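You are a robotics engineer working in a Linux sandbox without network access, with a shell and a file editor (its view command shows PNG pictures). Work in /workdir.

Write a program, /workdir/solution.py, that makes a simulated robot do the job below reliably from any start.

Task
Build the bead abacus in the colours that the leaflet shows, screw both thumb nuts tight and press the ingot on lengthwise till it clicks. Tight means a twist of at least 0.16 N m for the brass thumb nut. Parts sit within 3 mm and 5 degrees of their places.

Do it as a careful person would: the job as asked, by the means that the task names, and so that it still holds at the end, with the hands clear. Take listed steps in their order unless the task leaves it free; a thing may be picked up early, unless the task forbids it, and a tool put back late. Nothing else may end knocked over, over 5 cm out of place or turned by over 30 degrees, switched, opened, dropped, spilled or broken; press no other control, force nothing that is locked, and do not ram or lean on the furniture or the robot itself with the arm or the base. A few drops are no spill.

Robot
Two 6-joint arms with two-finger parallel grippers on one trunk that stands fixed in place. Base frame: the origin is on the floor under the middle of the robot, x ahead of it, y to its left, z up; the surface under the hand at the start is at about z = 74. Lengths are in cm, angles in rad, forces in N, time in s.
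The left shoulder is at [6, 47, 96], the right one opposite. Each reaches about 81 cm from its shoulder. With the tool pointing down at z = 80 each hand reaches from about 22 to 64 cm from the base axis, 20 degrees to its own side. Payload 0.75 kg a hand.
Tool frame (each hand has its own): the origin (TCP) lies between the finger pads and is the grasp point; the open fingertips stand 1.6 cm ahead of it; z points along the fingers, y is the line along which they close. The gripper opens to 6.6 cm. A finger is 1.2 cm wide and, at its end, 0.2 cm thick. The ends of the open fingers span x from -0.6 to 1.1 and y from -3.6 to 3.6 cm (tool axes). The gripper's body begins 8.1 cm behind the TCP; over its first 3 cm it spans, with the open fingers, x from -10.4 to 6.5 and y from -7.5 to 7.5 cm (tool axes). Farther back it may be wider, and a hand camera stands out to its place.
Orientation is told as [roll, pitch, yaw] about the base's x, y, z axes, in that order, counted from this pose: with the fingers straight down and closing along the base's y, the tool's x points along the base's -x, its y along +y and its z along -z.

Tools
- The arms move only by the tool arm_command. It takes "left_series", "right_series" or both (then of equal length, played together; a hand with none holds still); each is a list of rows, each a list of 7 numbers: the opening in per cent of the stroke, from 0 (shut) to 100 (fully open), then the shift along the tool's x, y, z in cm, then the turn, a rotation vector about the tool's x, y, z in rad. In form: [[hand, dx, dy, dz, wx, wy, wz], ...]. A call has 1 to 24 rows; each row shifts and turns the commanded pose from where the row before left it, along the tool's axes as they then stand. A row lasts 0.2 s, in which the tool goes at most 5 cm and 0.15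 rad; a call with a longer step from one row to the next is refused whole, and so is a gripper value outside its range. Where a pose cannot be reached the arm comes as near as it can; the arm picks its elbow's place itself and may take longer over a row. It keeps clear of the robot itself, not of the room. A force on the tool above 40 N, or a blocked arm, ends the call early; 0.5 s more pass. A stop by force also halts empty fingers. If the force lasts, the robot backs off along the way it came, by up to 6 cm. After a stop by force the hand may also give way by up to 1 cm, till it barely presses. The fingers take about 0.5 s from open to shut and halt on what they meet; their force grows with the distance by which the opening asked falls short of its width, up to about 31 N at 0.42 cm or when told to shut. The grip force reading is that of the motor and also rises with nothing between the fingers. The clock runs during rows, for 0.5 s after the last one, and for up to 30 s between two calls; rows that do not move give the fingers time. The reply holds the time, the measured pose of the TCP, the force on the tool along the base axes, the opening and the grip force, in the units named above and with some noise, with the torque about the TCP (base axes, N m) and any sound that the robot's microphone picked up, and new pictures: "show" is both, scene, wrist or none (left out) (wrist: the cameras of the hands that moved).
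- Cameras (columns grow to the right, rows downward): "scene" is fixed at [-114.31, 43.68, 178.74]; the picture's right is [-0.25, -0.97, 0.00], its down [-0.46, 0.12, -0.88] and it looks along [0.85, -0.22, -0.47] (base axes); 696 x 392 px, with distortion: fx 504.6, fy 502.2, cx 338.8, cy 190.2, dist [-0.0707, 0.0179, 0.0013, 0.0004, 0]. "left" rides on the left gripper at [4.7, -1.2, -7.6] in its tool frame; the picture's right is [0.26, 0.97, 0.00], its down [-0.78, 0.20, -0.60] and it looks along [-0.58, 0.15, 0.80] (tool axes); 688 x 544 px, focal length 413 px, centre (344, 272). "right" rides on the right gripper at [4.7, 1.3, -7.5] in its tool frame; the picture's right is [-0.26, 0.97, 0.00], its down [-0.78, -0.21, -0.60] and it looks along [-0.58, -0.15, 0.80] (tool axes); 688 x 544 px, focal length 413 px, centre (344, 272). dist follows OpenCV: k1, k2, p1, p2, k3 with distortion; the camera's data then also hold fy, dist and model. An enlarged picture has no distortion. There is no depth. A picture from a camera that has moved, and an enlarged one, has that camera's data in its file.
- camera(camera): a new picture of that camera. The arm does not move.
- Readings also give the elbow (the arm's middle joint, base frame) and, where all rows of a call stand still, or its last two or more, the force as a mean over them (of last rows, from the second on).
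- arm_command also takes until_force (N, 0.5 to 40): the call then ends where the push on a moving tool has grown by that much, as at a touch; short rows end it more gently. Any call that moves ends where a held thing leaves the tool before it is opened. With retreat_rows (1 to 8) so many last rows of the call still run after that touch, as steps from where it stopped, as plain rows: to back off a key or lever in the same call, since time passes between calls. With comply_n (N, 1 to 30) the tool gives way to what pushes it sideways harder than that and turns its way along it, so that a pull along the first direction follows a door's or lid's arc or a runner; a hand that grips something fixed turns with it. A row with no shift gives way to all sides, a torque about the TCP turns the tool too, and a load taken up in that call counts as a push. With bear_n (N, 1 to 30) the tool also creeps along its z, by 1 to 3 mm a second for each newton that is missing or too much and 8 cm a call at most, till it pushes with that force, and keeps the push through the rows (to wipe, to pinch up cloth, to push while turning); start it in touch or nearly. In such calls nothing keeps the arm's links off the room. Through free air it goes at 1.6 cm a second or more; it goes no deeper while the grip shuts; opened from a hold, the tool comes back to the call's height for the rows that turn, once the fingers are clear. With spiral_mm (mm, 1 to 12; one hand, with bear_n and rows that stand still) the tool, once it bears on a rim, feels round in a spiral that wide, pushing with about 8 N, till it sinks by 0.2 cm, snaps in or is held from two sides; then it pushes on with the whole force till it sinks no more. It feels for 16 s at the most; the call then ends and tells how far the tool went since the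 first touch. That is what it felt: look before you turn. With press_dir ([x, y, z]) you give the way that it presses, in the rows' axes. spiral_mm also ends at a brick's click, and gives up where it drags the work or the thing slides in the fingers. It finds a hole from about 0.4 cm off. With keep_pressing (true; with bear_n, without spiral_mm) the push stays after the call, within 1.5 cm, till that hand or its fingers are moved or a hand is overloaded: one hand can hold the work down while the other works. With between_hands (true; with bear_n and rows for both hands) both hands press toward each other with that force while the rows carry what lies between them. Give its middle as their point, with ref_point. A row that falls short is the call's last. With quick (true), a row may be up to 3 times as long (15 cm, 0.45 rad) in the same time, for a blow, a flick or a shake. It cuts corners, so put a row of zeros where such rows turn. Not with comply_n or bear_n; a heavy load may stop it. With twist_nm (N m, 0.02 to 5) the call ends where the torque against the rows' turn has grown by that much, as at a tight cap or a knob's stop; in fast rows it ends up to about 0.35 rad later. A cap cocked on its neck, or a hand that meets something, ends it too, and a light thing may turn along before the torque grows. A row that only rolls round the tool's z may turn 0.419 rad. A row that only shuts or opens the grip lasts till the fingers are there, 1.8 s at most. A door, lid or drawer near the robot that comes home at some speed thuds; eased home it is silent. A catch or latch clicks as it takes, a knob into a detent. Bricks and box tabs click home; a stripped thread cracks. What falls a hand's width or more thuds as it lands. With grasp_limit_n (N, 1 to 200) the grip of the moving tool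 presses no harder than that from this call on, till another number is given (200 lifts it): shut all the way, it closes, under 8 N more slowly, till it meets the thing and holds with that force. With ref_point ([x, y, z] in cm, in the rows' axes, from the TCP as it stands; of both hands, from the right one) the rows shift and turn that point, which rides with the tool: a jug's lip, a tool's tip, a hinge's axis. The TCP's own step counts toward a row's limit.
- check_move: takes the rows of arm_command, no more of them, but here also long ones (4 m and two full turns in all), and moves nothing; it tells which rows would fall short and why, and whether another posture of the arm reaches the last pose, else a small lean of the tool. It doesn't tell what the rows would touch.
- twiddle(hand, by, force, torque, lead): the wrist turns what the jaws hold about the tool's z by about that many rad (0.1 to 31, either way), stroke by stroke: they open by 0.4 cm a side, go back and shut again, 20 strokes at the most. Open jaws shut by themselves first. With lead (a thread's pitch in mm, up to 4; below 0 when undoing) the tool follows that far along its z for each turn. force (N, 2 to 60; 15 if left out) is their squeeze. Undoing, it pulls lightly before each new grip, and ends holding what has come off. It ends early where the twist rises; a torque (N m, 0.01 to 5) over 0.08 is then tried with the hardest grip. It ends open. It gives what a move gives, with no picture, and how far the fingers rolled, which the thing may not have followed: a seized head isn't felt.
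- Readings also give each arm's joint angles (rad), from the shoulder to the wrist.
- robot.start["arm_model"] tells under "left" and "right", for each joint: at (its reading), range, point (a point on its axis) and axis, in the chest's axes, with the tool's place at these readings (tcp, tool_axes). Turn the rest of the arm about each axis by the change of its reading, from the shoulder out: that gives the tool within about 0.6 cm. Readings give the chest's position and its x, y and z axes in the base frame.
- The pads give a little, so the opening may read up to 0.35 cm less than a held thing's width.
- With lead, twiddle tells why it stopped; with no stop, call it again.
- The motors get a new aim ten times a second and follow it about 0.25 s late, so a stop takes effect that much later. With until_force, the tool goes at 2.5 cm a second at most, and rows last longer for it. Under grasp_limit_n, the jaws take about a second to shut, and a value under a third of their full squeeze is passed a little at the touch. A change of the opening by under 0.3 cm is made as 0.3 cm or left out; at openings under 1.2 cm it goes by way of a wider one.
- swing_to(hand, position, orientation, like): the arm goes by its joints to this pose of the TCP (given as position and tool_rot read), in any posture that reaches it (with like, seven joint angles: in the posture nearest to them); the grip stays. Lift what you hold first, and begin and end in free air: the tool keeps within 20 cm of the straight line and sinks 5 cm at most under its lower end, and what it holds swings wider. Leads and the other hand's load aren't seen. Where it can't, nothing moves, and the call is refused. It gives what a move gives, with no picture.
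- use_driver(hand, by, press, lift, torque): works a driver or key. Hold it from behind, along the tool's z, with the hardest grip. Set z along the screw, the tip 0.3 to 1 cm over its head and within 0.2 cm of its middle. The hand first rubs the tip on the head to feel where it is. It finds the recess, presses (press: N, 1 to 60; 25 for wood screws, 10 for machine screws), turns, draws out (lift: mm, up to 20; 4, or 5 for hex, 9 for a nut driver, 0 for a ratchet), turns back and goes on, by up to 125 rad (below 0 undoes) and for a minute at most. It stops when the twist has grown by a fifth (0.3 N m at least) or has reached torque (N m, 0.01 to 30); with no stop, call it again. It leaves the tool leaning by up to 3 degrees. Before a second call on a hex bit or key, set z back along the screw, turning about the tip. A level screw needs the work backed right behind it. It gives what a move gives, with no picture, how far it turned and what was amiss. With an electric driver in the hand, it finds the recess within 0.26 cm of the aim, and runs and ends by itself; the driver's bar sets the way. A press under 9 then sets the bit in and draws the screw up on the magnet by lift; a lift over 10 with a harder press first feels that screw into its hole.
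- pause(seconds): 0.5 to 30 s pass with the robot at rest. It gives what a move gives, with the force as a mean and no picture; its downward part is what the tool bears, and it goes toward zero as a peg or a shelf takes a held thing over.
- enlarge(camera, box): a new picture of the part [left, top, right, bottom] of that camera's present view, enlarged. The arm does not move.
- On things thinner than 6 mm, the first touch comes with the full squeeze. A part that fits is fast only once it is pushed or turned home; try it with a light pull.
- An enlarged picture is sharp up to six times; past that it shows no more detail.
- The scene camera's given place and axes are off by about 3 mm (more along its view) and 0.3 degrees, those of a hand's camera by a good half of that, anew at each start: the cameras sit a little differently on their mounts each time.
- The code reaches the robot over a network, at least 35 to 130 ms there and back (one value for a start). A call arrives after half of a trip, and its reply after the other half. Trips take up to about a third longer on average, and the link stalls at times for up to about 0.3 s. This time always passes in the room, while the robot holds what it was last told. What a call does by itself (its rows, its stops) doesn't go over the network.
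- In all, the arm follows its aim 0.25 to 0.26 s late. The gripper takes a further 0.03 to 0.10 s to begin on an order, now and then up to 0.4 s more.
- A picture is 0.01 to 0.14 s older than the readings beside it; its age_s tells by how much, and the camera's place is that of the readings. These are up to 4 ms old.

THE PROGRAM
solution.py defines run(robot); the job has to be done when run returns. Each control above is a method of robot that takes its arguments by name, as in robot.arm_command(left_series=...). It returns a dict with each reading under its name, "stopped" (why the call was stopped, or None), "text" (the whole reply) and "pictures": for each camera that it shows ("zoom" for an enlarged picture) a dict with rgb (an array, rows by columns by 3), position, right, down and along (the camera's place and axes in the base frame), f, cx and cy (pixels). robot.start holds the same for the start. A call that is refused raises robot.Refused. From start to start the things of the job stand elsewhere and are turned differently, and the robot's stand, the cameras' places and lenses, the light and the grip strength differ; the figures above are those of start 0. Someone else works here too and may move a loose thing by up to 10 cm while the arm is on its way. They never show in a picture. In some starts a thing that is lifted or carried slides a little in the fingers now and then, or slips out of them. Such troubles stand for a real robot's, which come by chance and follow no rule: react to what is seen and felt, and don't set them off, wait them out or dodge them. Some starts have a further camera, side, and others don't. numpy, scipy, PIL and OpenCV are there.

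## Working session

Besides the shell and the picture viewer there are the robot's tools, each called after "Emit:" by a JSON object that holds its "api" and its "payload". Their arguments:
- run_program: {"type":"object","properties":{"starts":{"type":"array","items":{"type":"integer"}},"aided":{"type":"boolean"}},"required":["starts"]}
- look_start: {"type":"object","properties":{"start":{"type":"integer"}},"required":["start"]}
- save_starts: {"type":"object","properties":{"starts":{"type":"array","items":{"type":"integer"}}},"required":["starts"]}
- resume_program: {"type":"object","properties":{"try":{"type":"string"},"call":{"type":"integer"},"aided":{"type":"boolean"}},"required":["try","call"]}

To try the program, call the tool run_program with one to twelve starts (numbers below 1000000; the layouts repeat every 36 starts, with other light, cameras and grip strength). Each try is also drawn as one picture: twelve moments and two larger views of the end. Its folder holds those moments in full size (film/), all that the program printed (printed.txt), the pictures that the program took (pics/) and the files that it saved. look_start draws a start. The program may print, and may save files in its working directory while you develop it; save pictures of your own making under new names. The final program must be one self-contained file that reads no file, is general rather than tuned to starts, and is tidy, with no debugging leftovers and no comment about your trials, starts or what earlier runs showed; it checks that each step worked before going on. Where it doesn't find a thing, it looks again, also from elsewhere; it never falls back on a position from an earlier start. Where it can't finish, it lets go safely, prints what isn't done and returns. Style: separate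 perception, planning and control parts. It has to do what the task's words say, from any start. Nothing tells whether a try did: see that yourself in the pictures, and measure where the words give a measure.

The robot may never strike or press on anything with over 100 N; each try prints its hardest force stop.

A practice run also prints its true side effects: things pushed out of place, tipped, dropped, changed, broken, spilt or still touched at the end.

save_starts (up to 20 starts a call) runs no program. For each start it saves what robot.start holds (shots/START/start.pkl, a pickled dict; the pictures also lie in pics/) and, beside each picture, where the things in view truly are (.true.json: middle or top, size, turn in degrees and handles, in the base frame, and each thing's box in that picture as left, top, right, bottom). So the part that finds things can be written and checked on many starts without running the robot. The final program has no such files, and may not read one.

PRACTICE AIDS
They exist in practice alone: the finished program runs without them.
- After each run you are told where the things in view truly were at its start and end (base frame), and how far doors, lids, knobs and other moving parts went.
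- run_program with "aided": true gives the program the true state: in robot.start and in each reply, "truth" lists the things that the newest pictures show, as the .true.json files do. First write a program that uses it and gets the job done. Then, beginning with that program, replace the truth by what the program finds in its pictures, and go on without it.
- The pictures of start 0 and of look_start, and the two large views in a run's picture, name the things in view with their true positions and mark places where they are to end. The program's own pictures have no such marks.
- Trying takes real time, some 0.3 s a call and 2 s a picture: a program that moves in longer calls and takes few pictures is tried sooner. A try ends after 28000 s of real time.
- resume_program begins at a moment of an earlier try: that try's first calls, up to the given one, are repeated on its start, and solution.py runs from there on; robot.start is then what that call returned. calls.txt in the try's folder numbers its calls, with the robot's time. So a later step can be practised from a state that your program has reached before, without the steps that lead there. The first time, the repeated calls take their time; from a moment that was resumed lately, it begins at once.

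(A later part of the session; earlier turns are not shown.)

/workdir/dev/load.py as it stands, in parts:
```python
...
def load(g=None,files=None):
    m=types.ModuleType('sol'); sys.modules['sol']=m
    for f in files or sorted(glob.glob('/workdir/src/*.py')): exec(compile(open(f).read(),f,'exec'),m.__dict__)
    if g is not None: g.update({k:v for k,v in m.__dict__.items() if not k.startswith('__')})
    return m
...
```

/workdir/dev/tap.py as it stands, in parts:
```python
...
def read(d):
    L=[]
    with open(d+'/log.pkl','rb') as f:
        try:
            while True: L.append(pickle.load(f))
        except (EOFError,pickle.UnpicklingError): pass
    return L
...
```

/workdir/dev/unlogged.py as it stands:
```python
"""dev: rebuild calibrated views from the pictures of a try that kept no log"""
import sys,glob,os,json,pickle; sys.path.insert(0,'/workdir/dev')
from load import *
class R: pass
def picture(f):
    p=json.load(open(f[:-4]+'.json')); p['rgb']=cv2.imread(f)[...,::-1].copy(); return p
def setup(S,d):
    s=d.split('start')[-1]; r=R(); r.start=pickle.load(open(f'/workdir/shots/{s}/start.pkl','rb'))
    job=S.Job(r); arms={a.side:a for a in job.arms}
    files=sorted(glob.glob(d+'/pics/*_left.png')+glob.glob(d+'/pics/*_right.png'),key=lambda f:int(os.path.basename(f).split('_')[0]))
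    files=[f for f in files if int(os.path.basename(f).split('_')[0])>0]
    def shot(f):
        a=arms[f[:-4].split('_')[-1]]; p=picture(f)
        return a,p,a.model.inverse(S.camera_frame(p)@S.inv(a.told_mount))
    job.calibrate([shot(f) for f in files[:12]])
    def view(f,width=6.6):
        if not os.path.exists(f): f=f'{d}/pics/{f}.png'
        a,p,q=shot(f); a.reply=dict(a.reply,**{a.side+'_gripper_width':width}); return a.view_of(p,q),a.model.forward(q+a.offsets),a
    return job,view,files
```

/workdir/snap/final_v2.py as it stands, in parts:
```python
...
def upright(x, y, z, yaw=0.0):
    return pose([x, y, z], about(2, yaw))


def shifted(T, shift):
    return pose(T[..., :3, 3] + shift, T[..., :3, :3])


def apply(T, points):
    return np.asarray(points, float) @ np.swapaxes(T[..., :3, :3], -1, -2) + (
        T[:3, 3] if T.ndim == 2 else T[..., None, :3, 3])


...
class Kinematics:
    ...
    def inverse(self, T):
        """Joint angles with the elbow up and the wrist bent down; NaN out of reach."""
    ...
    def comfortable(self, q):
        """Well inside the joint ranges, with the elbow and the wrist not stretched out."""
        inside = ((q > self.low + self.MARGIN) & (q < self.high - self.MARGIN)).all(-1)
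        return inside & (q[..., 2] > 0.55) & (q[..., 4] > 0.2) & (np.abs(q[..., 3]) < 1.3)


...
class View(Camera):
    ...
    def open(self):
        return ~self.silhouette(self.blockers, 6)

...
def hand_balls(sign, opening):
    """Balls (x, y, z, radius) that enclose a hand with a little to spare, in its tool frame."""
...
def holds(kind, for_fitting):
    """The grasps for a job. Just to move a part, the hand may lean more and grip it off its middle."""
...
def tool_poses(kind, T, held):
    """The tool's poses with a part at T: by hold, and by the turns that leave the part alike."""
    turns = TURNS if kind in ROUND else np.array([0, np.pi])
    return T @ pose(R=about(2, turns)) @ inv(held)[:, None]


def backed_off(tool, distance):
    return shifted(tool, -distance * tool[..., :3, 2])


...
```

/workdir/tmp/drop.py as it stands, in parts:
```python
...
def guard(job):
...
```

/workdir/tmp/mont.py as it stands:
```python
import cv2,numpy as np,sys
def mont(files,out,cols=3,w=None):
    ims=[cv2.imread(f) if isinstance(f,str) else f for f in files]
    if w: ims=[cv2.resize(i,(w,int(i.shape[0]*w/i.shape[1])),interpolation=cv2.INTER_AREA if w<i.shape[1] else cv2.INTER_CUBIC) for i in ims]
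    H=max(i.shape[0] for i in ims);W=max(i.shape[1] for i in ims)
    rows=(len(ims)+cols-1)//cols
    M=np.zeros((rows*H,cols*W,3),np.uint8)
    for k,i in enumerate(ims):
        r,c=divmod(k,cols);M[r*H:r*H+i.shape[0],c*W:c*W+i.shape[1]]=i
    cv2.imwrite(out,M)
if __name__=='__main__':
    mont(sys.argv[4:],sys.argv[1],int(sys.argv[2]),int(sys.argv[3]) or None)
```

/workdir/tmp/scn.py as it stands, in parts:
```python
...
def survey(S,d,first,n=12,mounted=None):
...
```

View /workdir/tmp/m.png

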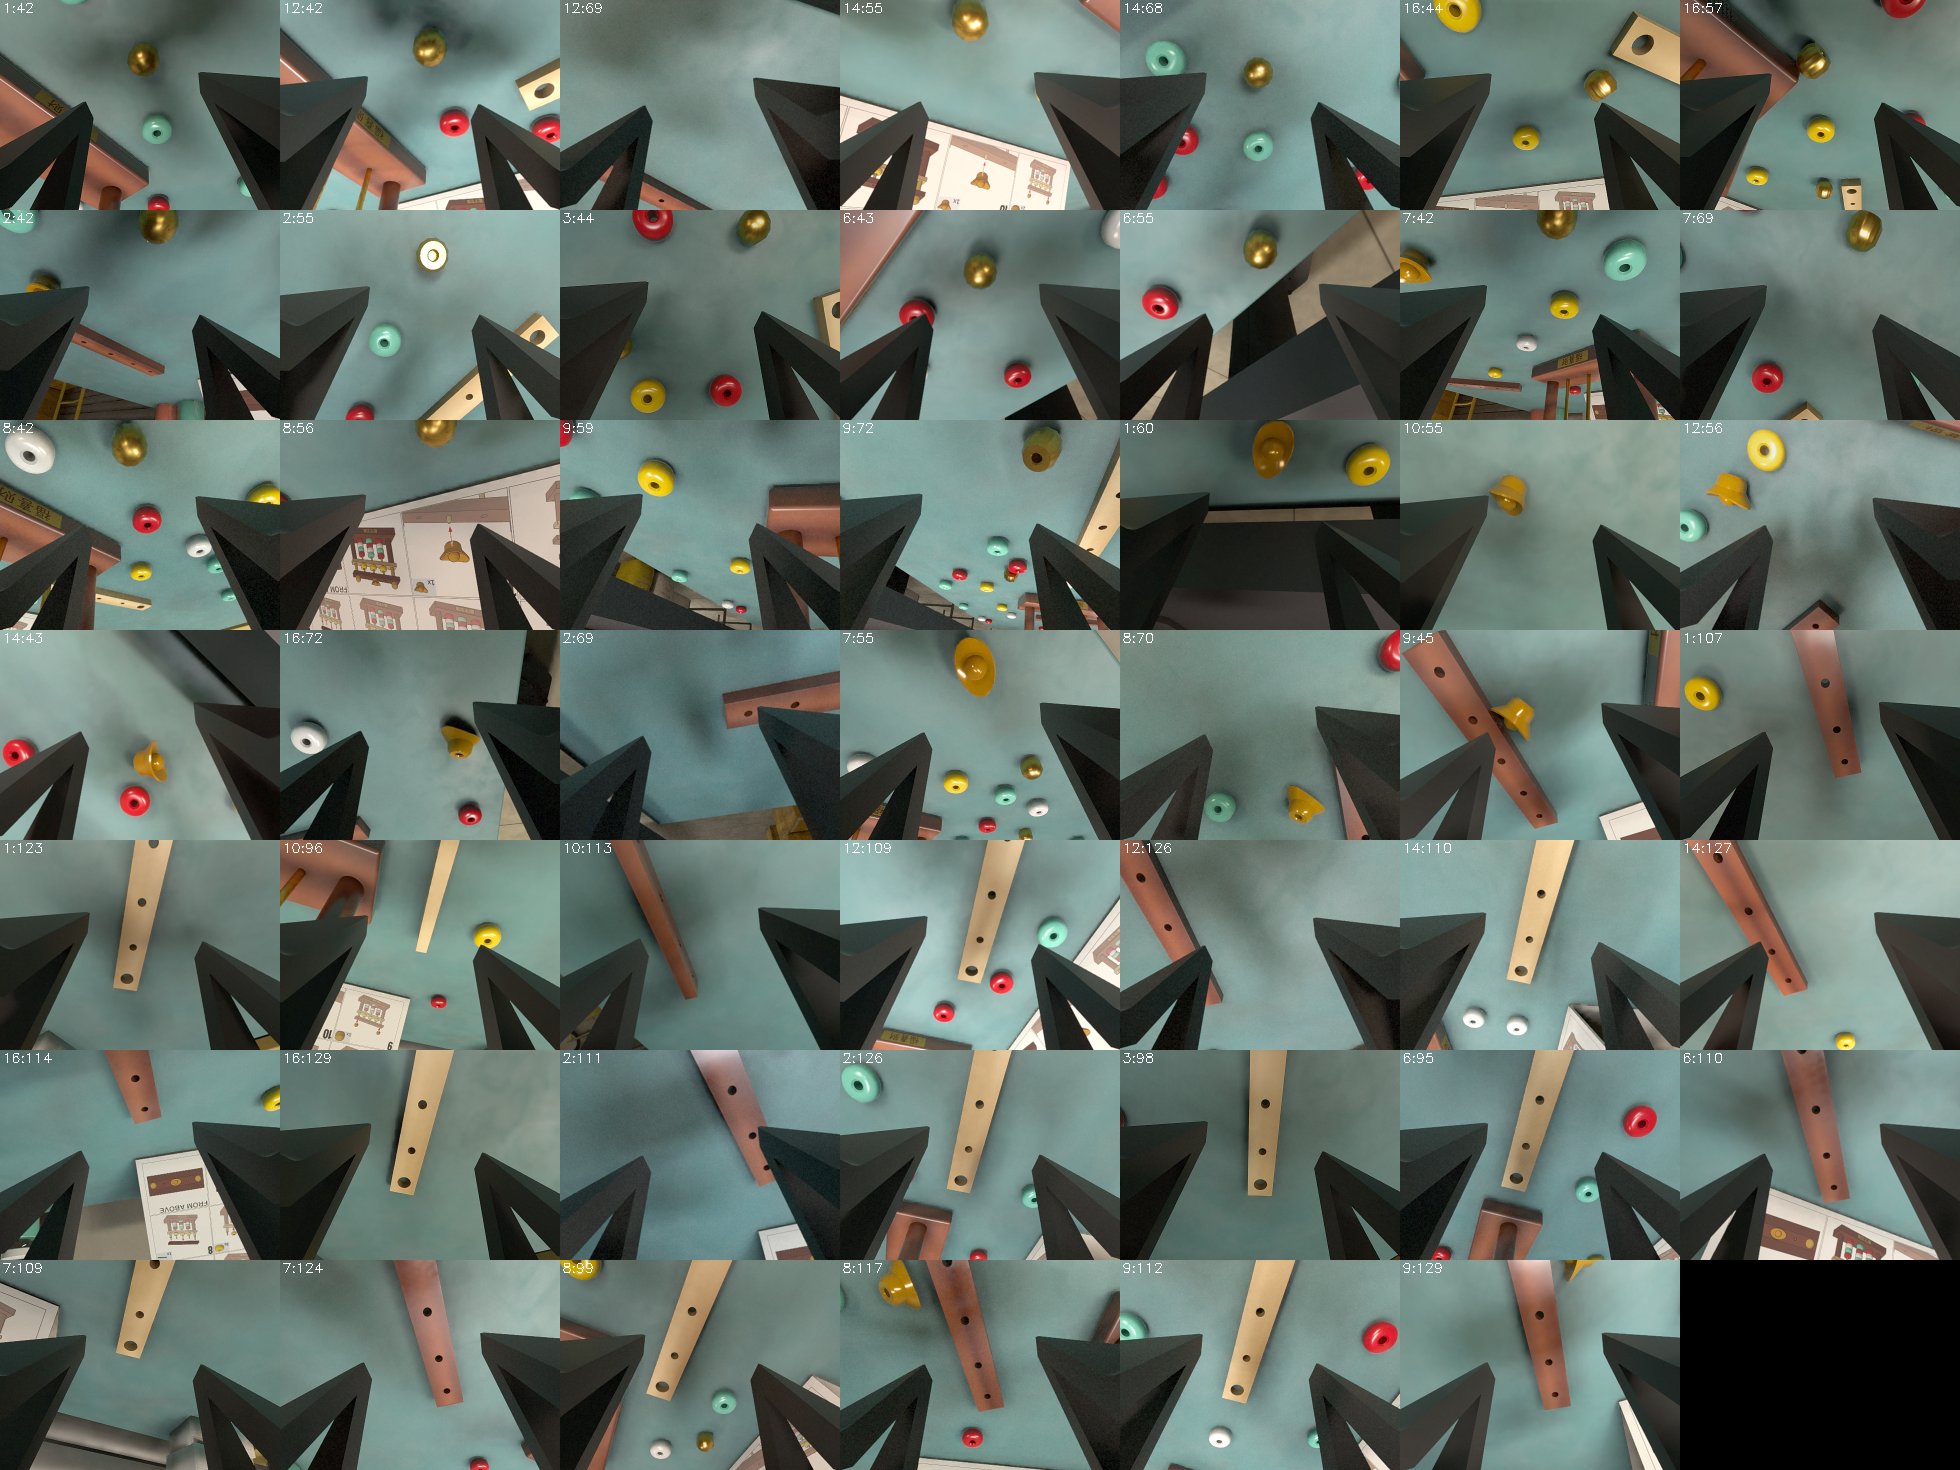

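```bash
cd /workdir && sed -n '/ 430  705.7/,/ 438 /p;/ 472  774.1/,/ 479 /p' runs/018_start10/trace.txt | cut -c1-140; python3 - <<'E'
import sys; sys.path.insert(0,'/workdir/dev')
from tap import *
L=read('runs/018_start10')
for n in (435,436,437,438,476,477,478,479):
    name,a,r=L[n-1]
    print(n,name,len(a.get('left_series',[])),r.get('left_position'),r.get('left_gripper_width'),r.get('left_grasp_force'),r.get('stopped'),[(t['centre'],t['tilt']) for t in r.get('truth',[]) if 'beam' in t['name']],[l for l in r['text'].splitlines() if 'heard' in l])
E
cat > tmp/k3.py <<'E'
import sys; sys.path.insert(0,'/workdir/dev')
from load import *
S=load(files=['snap/final_v2.py'])
res=pickle.load(open('runs/033_start0/guard.pkl','rb'))
B=S.hand_balls(-1,4.2)
def gap(T,x0=17.3,top=83.5,bottom=-99):
    P=S.apply(T,B[:,:3]); return (np.hypot(np.maximum(P[:,0]-x0,0),np.maximum(np.maximum(P[:,2]-top,bottom-P[:,2]),0))-B[:,3])
last=None
for h,yaw,x,_ in res:
    T=S.upright(x,-25,74,yaw)@S.inv(h); tilt=np.degrees(np.arcsin(S.inv(h)[0,2]))
    if x>=29: continue
    g=gap(T,bottom=78); k=g.argmin(); g0=gap(T).min()
    if round(tilt)!=last: print('\ntilt %3.0f:'%tilt,end=' '); last=round(tilt)
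    print('%3.0f x%.1f g%.1f/%.1f(z%.0f)'%(np.degrees(yaw),x,g0,g[k],B[k,2]),end=' | ')
E
python3 tmp/k3.py
```

```text
 430  705.7   travel [30 -45 104] err [-0.0 0.1 0.0] 4.5s
 430  705.7 TASK left beam [36.5 15.7] tilt 0 cost 2.0 slot [0.0 10.6]
 431  709.1   travel [37 16 82] err [0.1 -0.0 0.1] 3.4s
 432  709.1   part beam sup 1.00 n 234 [-0.01 0.18 -0.09][0.0 0.0 0.2] 
 434  712.5   settle in 1 [-0.04 -0.15 0.04]
 435  713.4   aim off 0.13 in 1 lean 0.3
 436  714.6   grip w 2.62
 437  714.6   held sup 0.98 n 217 [-0.00 0.00 2.00] d[-0.05 0.00 0.05][-0.1 -0.2 -0.1]
 438  717.2 !!!! SETBACK in perform : a part slipped out of the left hand
 472  774.1 SURVEY rounds 4 foot [29.4 0.3] 86 {'rail': 1, 'beam': 1, 'nut': 2, 'yellow': 3, 'ingot': 1} mounted 12
 472  774.1 TASK left beam [36.3 15.2] tilt 0 cost 2.0 slot [0.0 10.6]
 473  780.9   travel [36 15 82] err [0.0 -0.2 -0.1] 6.8s
 474  780.9   part beam sup 1.00 n 241 [0.02 0.09 -0.11][0.0 0.0 0.1] 
 476  784.4   settle in 1 [0.05 -0.03 0.02]
 476  784.4   aim off 0.05 in 0 lean 0.4
 477  785.5   grip w 2.62
 478  785.5   held sup 0.97 n 219 [-0.01 0.02 1.99] d[0.01 0.02 0.09][-0.1 -0.3 0.1]
 479  788.2 !!!! SETBACK in perform : a part slipped out of the left hand
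435 arm_command 2 [36.31, 15.66, 75.93] 4.49 0.0 None [] []
436 arm_command 2 [36.33, 15.78, 75.93] 2.62 29.5 None [] []
437 camera 0 None None None None [] []
438 arm_command 9 [36.23, 15.71, 79.85] 0.0 20.3 stopped in row 9 (left hand): the held thing left the tool; the commanded pose is now the measured one [] []
476 arm_command 5 [36.17, 15.18, 75.87] 4.49 0.0 None [] []
477 arm_command 2 [36.11, 15.26, 75.85] 2.62 29.1 None [] []
478 camera 0 None None None None [] []
479 arm_command 9 [36.18, 15.2, 79.67] 0.0 21.1 stopped in row 9 (left hand): the held thing left the tool; the commanded pose is now the measured one [] []

tilt -35:   0 x17.2 g-0.3/0.4(z-1) |  30 x19.5 g0.6/1.1(z-1) |  60 x22.0 g-0.0/-0.0(z-9) |  90 x25.0 g-0.6/-0.6(z-9) | 120 x28.2 g-0.5/-0.5(z-9) | 330 x19.5 g0.6/1.1(z-1) | 
tilt -25:   0 x17.8 g-0.1/0.2(z-8) |  30 x20.2 g0.9/0.9(z-8) |  60 x22.8 g0.2/0.2(z-9) |  90 x25.2 g-0.3/-0.3(z-9) | 120 x27.2 g-0.8/-0.8(z-9) | 300 x22.8 g0.2/0.2(z-9) | 330 x20.2 g0.9/0.9(z-9) | 
tilt -15:   0 x18.5 g-0.2/-0.2(z-8) |  30 x21.2 g0.2/0.2(z-8) |  60 x23.5 g0.3/0.3(z-9) |  90 x25.2 g-0.1/-0.1(z-9) | 120 x26.2 g-0.6/-0.6(z-9) | 300 x23.5 g0.3/0.3(z-9) | 330 x21.2 g0.6/0.6(z-9) | 
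tilt  -0:   0 x23.2 g-1.0/-1.0(z-8) |  30 x23.0 g-1.1/-1.1(z-8) |  60 x24.8 g-0.0/-0.0(z-9) |  90 x25.2 g0.3/0.3(z-9) | 120 x25.0 g-0.0/-0.0(z-9) | 150 x23.2 g-0.2/-0.2(z-9) | 180 x20.5 g-0.2/-0.2(z-9) | 270 x25.2 g0.3/0.3(z-9) | 300 x24.8 g-0.0/-0.0(z-9) | 330 x22.8 g-0.3/-0.3(z-8) | 
tilt  10:   0 x25.2 g-0.8/-0.8(z-8) |  30 x25.0 g-0.8/-0.8(z-8) |  90 x25.2 g0.1/0.1(z-9) | 120 x24.0 g0.1/0.1(z-9) | 150 x22.2 g0.3/0.3(z-9) | 180 x19.5 g0.2/0.2(z-6) | 270 x25.2 g0.1/0.1(z-9) | 300 x25.5 g-0.4/-0.4(z-9) | 330 x23.8 g-0.8/-0.8(z-9) | 
tilt  20:   0 x26.5 g-0.9/-0.9(z-8) | 120 x23.2 g0.2/0.2(z-9) | 150 x21.2 g0.7/0.7(z-9) | 180 x18.2 g-0.3/-0.0(z-1) | 270 x25.2 g-0.3/-0.3(z-9) | 300 x26.2 g-0.9/-0.9(z-9) | 330 x25.2 g-1.4/-1.4(z-9) | 
tilt  28: 120 x23.0 g0.3/0.3(z-9) | 150 x20.5 g0.9/0.9(z-9) | 180 x18.0 g-0.4/0.1(z-1) | 300 x27.0 g-0.9/-0.9(z-9) | 330 x26.5 g-1.5/-1.5(z-9) | 
tilt  35: 150 x20.0 g0.5/1.0(z-1) | 180 x17.8 g-0.4/0.2(z-1) | 300 x27.8 g-0.7/-0.7(z-9) | 330 x27.8 g-1.1/-1.1(z-9) | 
tilt  42: 150 x19.8 g0.3/1.0(z-1) | 180 x17.5 g-0.4/0.3(z-1) | 300 x28.2 g-0.6/-0.6(z-9) | 330 x28.5 g-1.1/-1.1(z-9) | 
tilt  50: 150 x19.5 g0.1/1.1(z-1) | 180 x17.2 g-0.4/0.4(z-1) | 300 x28.5 g-0.8/-0.8(z-9) | 
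```

```bash
cd /workdir && cat > tmp/k4.py <<'E'
import sys; sys.path.insert(0,'/workdir/tmp'); sys.path.insert(0,'/workdir/dev')
from scn import *
S=load(files=['snap/final_v2.py'])
job,views,fs=survey(S,'runs/030_start37863',407,12,0); sc=job.scene
part=[p for p in sc.parts if p.kind=='green'][0]; arm=job.arms[1]; m=arm.model
print(m.shoulder,m.low,m.high,arm.offsets)
lying=S.holds('green',False)[0]
for i in (0,7,8,9):
  for k,T in enumerate(S.tool_poses('green',part.pose,lying)[i]):
    q=m.inverse(T)
    if np.isfinite(q).all(): print(i,k*15,q,m.comfortable(q),m.inverse(S.backed_off(T,6)), m.inverse(S.shifted(T,4*S.UP)))
E
python3 tmp/k4.py; python3 - <<'E'
import json,glob,numpy as np
P=[]
for d in glob.glob('/workdir/shots/*'):
    seen={}
    for f in glob.glob(d+'/pics/*.true.json'):
        j=json.load(open(f))
        for t in (j if isinstance(j,list) else j.get('things',j.get('truth',[]))): seen[(t['name'],tuple(t['centre']))]=t
    P+=[(min(np.hypot(c[0]-6,c[1]-s) for s in (47,-47)),n,c,d.split('/')[-1]) for n,c in seen if 'leaflet' not in n]
P.sort(reverse=True); print(len(glob.glob('/workdir/shots/*')))
for p in P[:22]: print('%.1f'%p[0],*p[1:])
print(sorted([(p[2][0],p[1][-4:],p[3]) for p in P])[:12])
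E
```

```text
[  5.99 -47.    96.02] [-3.05 -1.82  0.03 -3.05 -1.83 -3.05] [3.05 1.22 3.11 3.05 2.2  3.05] [-0.03  0.   -0.    0.08  0.01 -0.05]
0 195 [ 0.77  1.36  0.35 -0.36  0.92 -2.49] False [ 0.79  1.03  0.86 -0.43  0.76 -2.37] [ 0.77  1.27  0.39 -0.35  0.96 -2.51]
0 210 [ 0.71  1.23  0.61 -0.17  0.7  -2.86] False [ 0.73  0.96  0.99 -0.21  0.6  -2.8 ] [ 0.71  1.16  0.63 -0.16  0.76 -2.87]
0 225 [0.66 1.23 0.62 0.11 0.69 2.95] False [0.65 0.95 1.01 0.14 0.58 2.91] [0.66 1.15 0.64 0.11 0.75 2.96]
0 240 [0.61 1.31 0.44 0.33 0.85 2.55] False [0.58 1.01 0.89 0.4  0.72 2.44] [0.61 1.23 0.47 0.32 0.9  2.57]
7 30 [ 0.71  1.3   0.47 -0.15  0.77  0.26] False [ 0.72  0.99  0.93 -0.19  0.63  0.32] [ 0.71  1.22  0.5  -0.15  0.83  0.25]
7 45 [ 0.66  1.29  0.49  0.1   0.76 -0.18] False [ 0.65  0.98  0.94  0.13  0.61 -0.22] [ 0.66  1.21  0.52  0.1   0.81 -0.17]
8 15 [ 0.78  1.27  0.59 -0.54  0.69  0.83] False [ 0.81  0.99  1.   -0.67  0.6   1.  ] [ 0.78  1.18  0.63 -0.51  0.73  0.79]
8 30 [ 0.72  1.18  0.76 -0.28  0.49  0.39] False [ 0.73  0.92  1.14 -0.38  0.38  0.51] [ 0.72  1.1   0.79 -0.25  0.54  0.36]
8 45 [ 0.66  1.18  0.78  0.19  0.46 -0.27] False [ 0.65  0.92  1.15  0.27  0.36 -0.36] [ 0.66  1.1   0.8   0.18  0.52 -0.25]
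8 60 [ 0.6   1.24  0.64  0.51  0.64 -0.77] False [ 0.56  0.97  1.04  0.64  0.55 -0.94] [ 0.6   1.16  0.68  0.48  0.68 -0.73]
9 0 [ 0.85  1.44  0.3  -0.81  0.91  1.2 ] False [ 0.91  1.11  0.87 -0.98  0.82  1.48] [ 0.85  1.31  0.44 -0.81  0.91  1.21]
9 15 [ 0.79  1.21  0.8  -0.9   0.52  1.19] False [ 0.84  0.96  1.17 -1.11  0.48  1.45] [ 0.79  1.12  0.84 -0.84  0.55  1.12]
9 30 [ 0.72  1.14  0.94 -0.66  0.25  0.78] True [ 0.74  0.9   1.3  -1.12  0.19  1.25] [ 0.72  1.05  0.98 -0.55  0.3   0.67]
9 45 [ 0.65  1.13  0.96  0.51  0.21 -0.58] True [ 0.64  0.89  1.31  1.02  0.13 -1.11] [ 0.65  1.04  0.99  0.41  0.26 -0.48]
9 60 [ 0.58  1.19  0.84  0.89  0.46 -1.15] False [ 0.54  0.94  1.2   1.13  0.42 -1.44] [ 0.58  1.1   0.88  0.82  0.49 -1.07]
9 75 [ 0.52  1.35  0.5   0.86  0.8  -1.25] False [ 0.46  1.07  0.94  1.    0.75 -1.48] [ 0.52  1.25  0.57  0.83  0.82 -1.22]
53
71.7 abacus bead (61.7, -1.8, 74.8) 37863
71.7 abacus bead (61.7, -1.8, 74.8) 27
70.9 abacus bead (60.6, -1.8, 74.8) 33
70.7 abacus bead (67.2, 11.6, 74.8) 37863
70.7 abacus bead (67.2, 11.6, 74.8) 27
70.0 abacus bead (58.2, 0.3, 74.8) 53767
70.0 abacus bead (58.2, 0.3, 74.8) 19
69.8 abacus bead (61.2, -4.3, 74.8) 26185
69.8 abacus bead (61.2, -4.3, 74.8) 13
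69.4 abacus bead (58.8, 1.9, 74.8) 16
69.3 abacus bead (60.8, -4.6, 74.8) 6
69.1 abacus bead (59.7, 3.5, 74.8) 31
69.1 abacus bead (59.7, 3.5, 74.8) 3019
68.7 abacus bead (64.0, 10.1, 74.8) 5002
68.7 abacus bead (64.0, 10.1, 74.8) 34
68.7 abacus bead (56.8, 0.7, 74.8) 7004
68.7 abacus bead (56.8, 0.7, 74.8) 20
68.7 abacus bead (61.9, 7.1, 74.8) 7004
68.7 abacus bead (61.9, 7.1, 74.8) 20
68.3 abacus bead (60.9, 6.4, 74.8) 33
68.0 abacus bead (55.3, 0.1, 74.8) 8
68.0 abacus bead (55.3, 0.1, 74.8) 45980
[(19.4, 'bead', '28'), (20.4, 'bead', '10'), (20.6, 'bead', '15'), (21.3, 'bead', '29'), (21.4, 'bead', '15'), (21.4, 'bead', '30219'), (21.5, 'bead', '19'), (21.6, 'bead', '9022'), (21.7, 'bead', '28'), (21.7, 'bead', '57664'), (22.0, 'bead', '61559'), (22.5, 'bead', '29')]
```

```bash
cd /workdir; ls; ls src dev snap; wc -l src/*.py; cat dev/build.py
```

```text
dev
pics
runs
shots
snap
solution.py
src
start0
tmp
dev:
__pycache__
bench.py
build.py
data11.py
data15.py
ed.py
fake.py
kin0.py
kin1.py
lint.py
load.py
replay.py
rig0.py
rig2.py
stopat.py
stub.py
tap.py
tracer.py
unlogged.py
vis0.py
watch.sh

snap:
26_142835.py
26_151636.py
26_175706.py
26_185145.py
26_192540.py
26_201021.py
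26_212342.py
26_235525.py
27_015356.py
final_v1.py
final_v2.py
final_v2_untested.py

src:
a_head.py
b_geometry.py
c_shapes.py
d_view.py
e_finding.py
f_scene.py
f_seen_close.py
g_planning.py
h_arm.py
i_hand.py
j_job.py
    19 src/a_head.py
   128 src/b_geometry.py
   119 src/c_shapes.py
   178 src/d_view.py
   173 src/e_finding.py
   157 src/f_scene.py
   103 src/f_seen_close.py
   504 src/g_planning.py
   241 src/h_arm.py
   363 src/i_hand.py
   203 src/j_job.py
  2188 total
"""python3 dev/build.py            -> final self-contained solution.py
python3 dev/build.py dev [replay_dir upto]  -> logging stub round a snapshot of the source"""
import sys,glob,time,os
src='\n\n'.join(open(f).read() for f in sorted(glob.glob('/workdir/src/*.py')))
compile(src,'solution.py','exec')
if len(sys.argv)==1: open('/workdir/solution.py','w').write(src); print('final',src.count('\n'),'lines'); sys.exit()
name='/workdir/snap/%s.py'%time.strftime('%d_%H%M%S'); open(name,'w').write(src)
skip=int(os.environ.get('SKIP',0))
args=', %r, %d'%('/workdir/'+sys.argv[2],int(sys.argv[3])) if len(sys.argv)>3 else ''
open('/workdir/solution.py','w').write(f'''import os
os.environ['OMP_NUM_THREADS']=os.environ['OPENBLAS_NUM_THREADS']='1'
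import sys; sys.path.insert(0,'/workdir/dev')
from load import load
from tap import Tap
import tracer,traceback
def run(robot):
    S=load(files=[{name!r}]); tap=Tap(robot{args}); out=open('trace.txt','w'); tracer.install(S,tap,out)
    init=S.Job.__init__
    def skipping(j,r): init(j,r); j.steps_done={skip}
    S.Job.__init__=skipping
    if {os.environ.get('PATCH','')!r}: exec(open('/workdir/'+{os.environ.get('PATCH','')!r}).read(),dict(S=S,tap=tap,out=out))
    try: S.run(tap)
    except BaseException: traceback.print_exc(file=out); out.flush(); print('CRASH')
''')
print(name)
```

```bash
cd /workdir; python3 dev/build.py && python3 dev/lint.py
```

```text
final 2208 lines
unused def run
undefined set()
long lines []
v2 final built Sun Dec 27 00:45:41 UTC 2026: dev-stub run 029 6/6 ok
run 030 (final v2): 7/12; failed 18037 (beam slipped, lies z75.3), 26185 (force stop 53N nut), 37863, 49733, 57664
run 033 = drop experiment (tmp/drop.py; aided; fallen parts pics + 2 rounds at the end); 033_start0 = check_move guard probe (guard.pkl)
```

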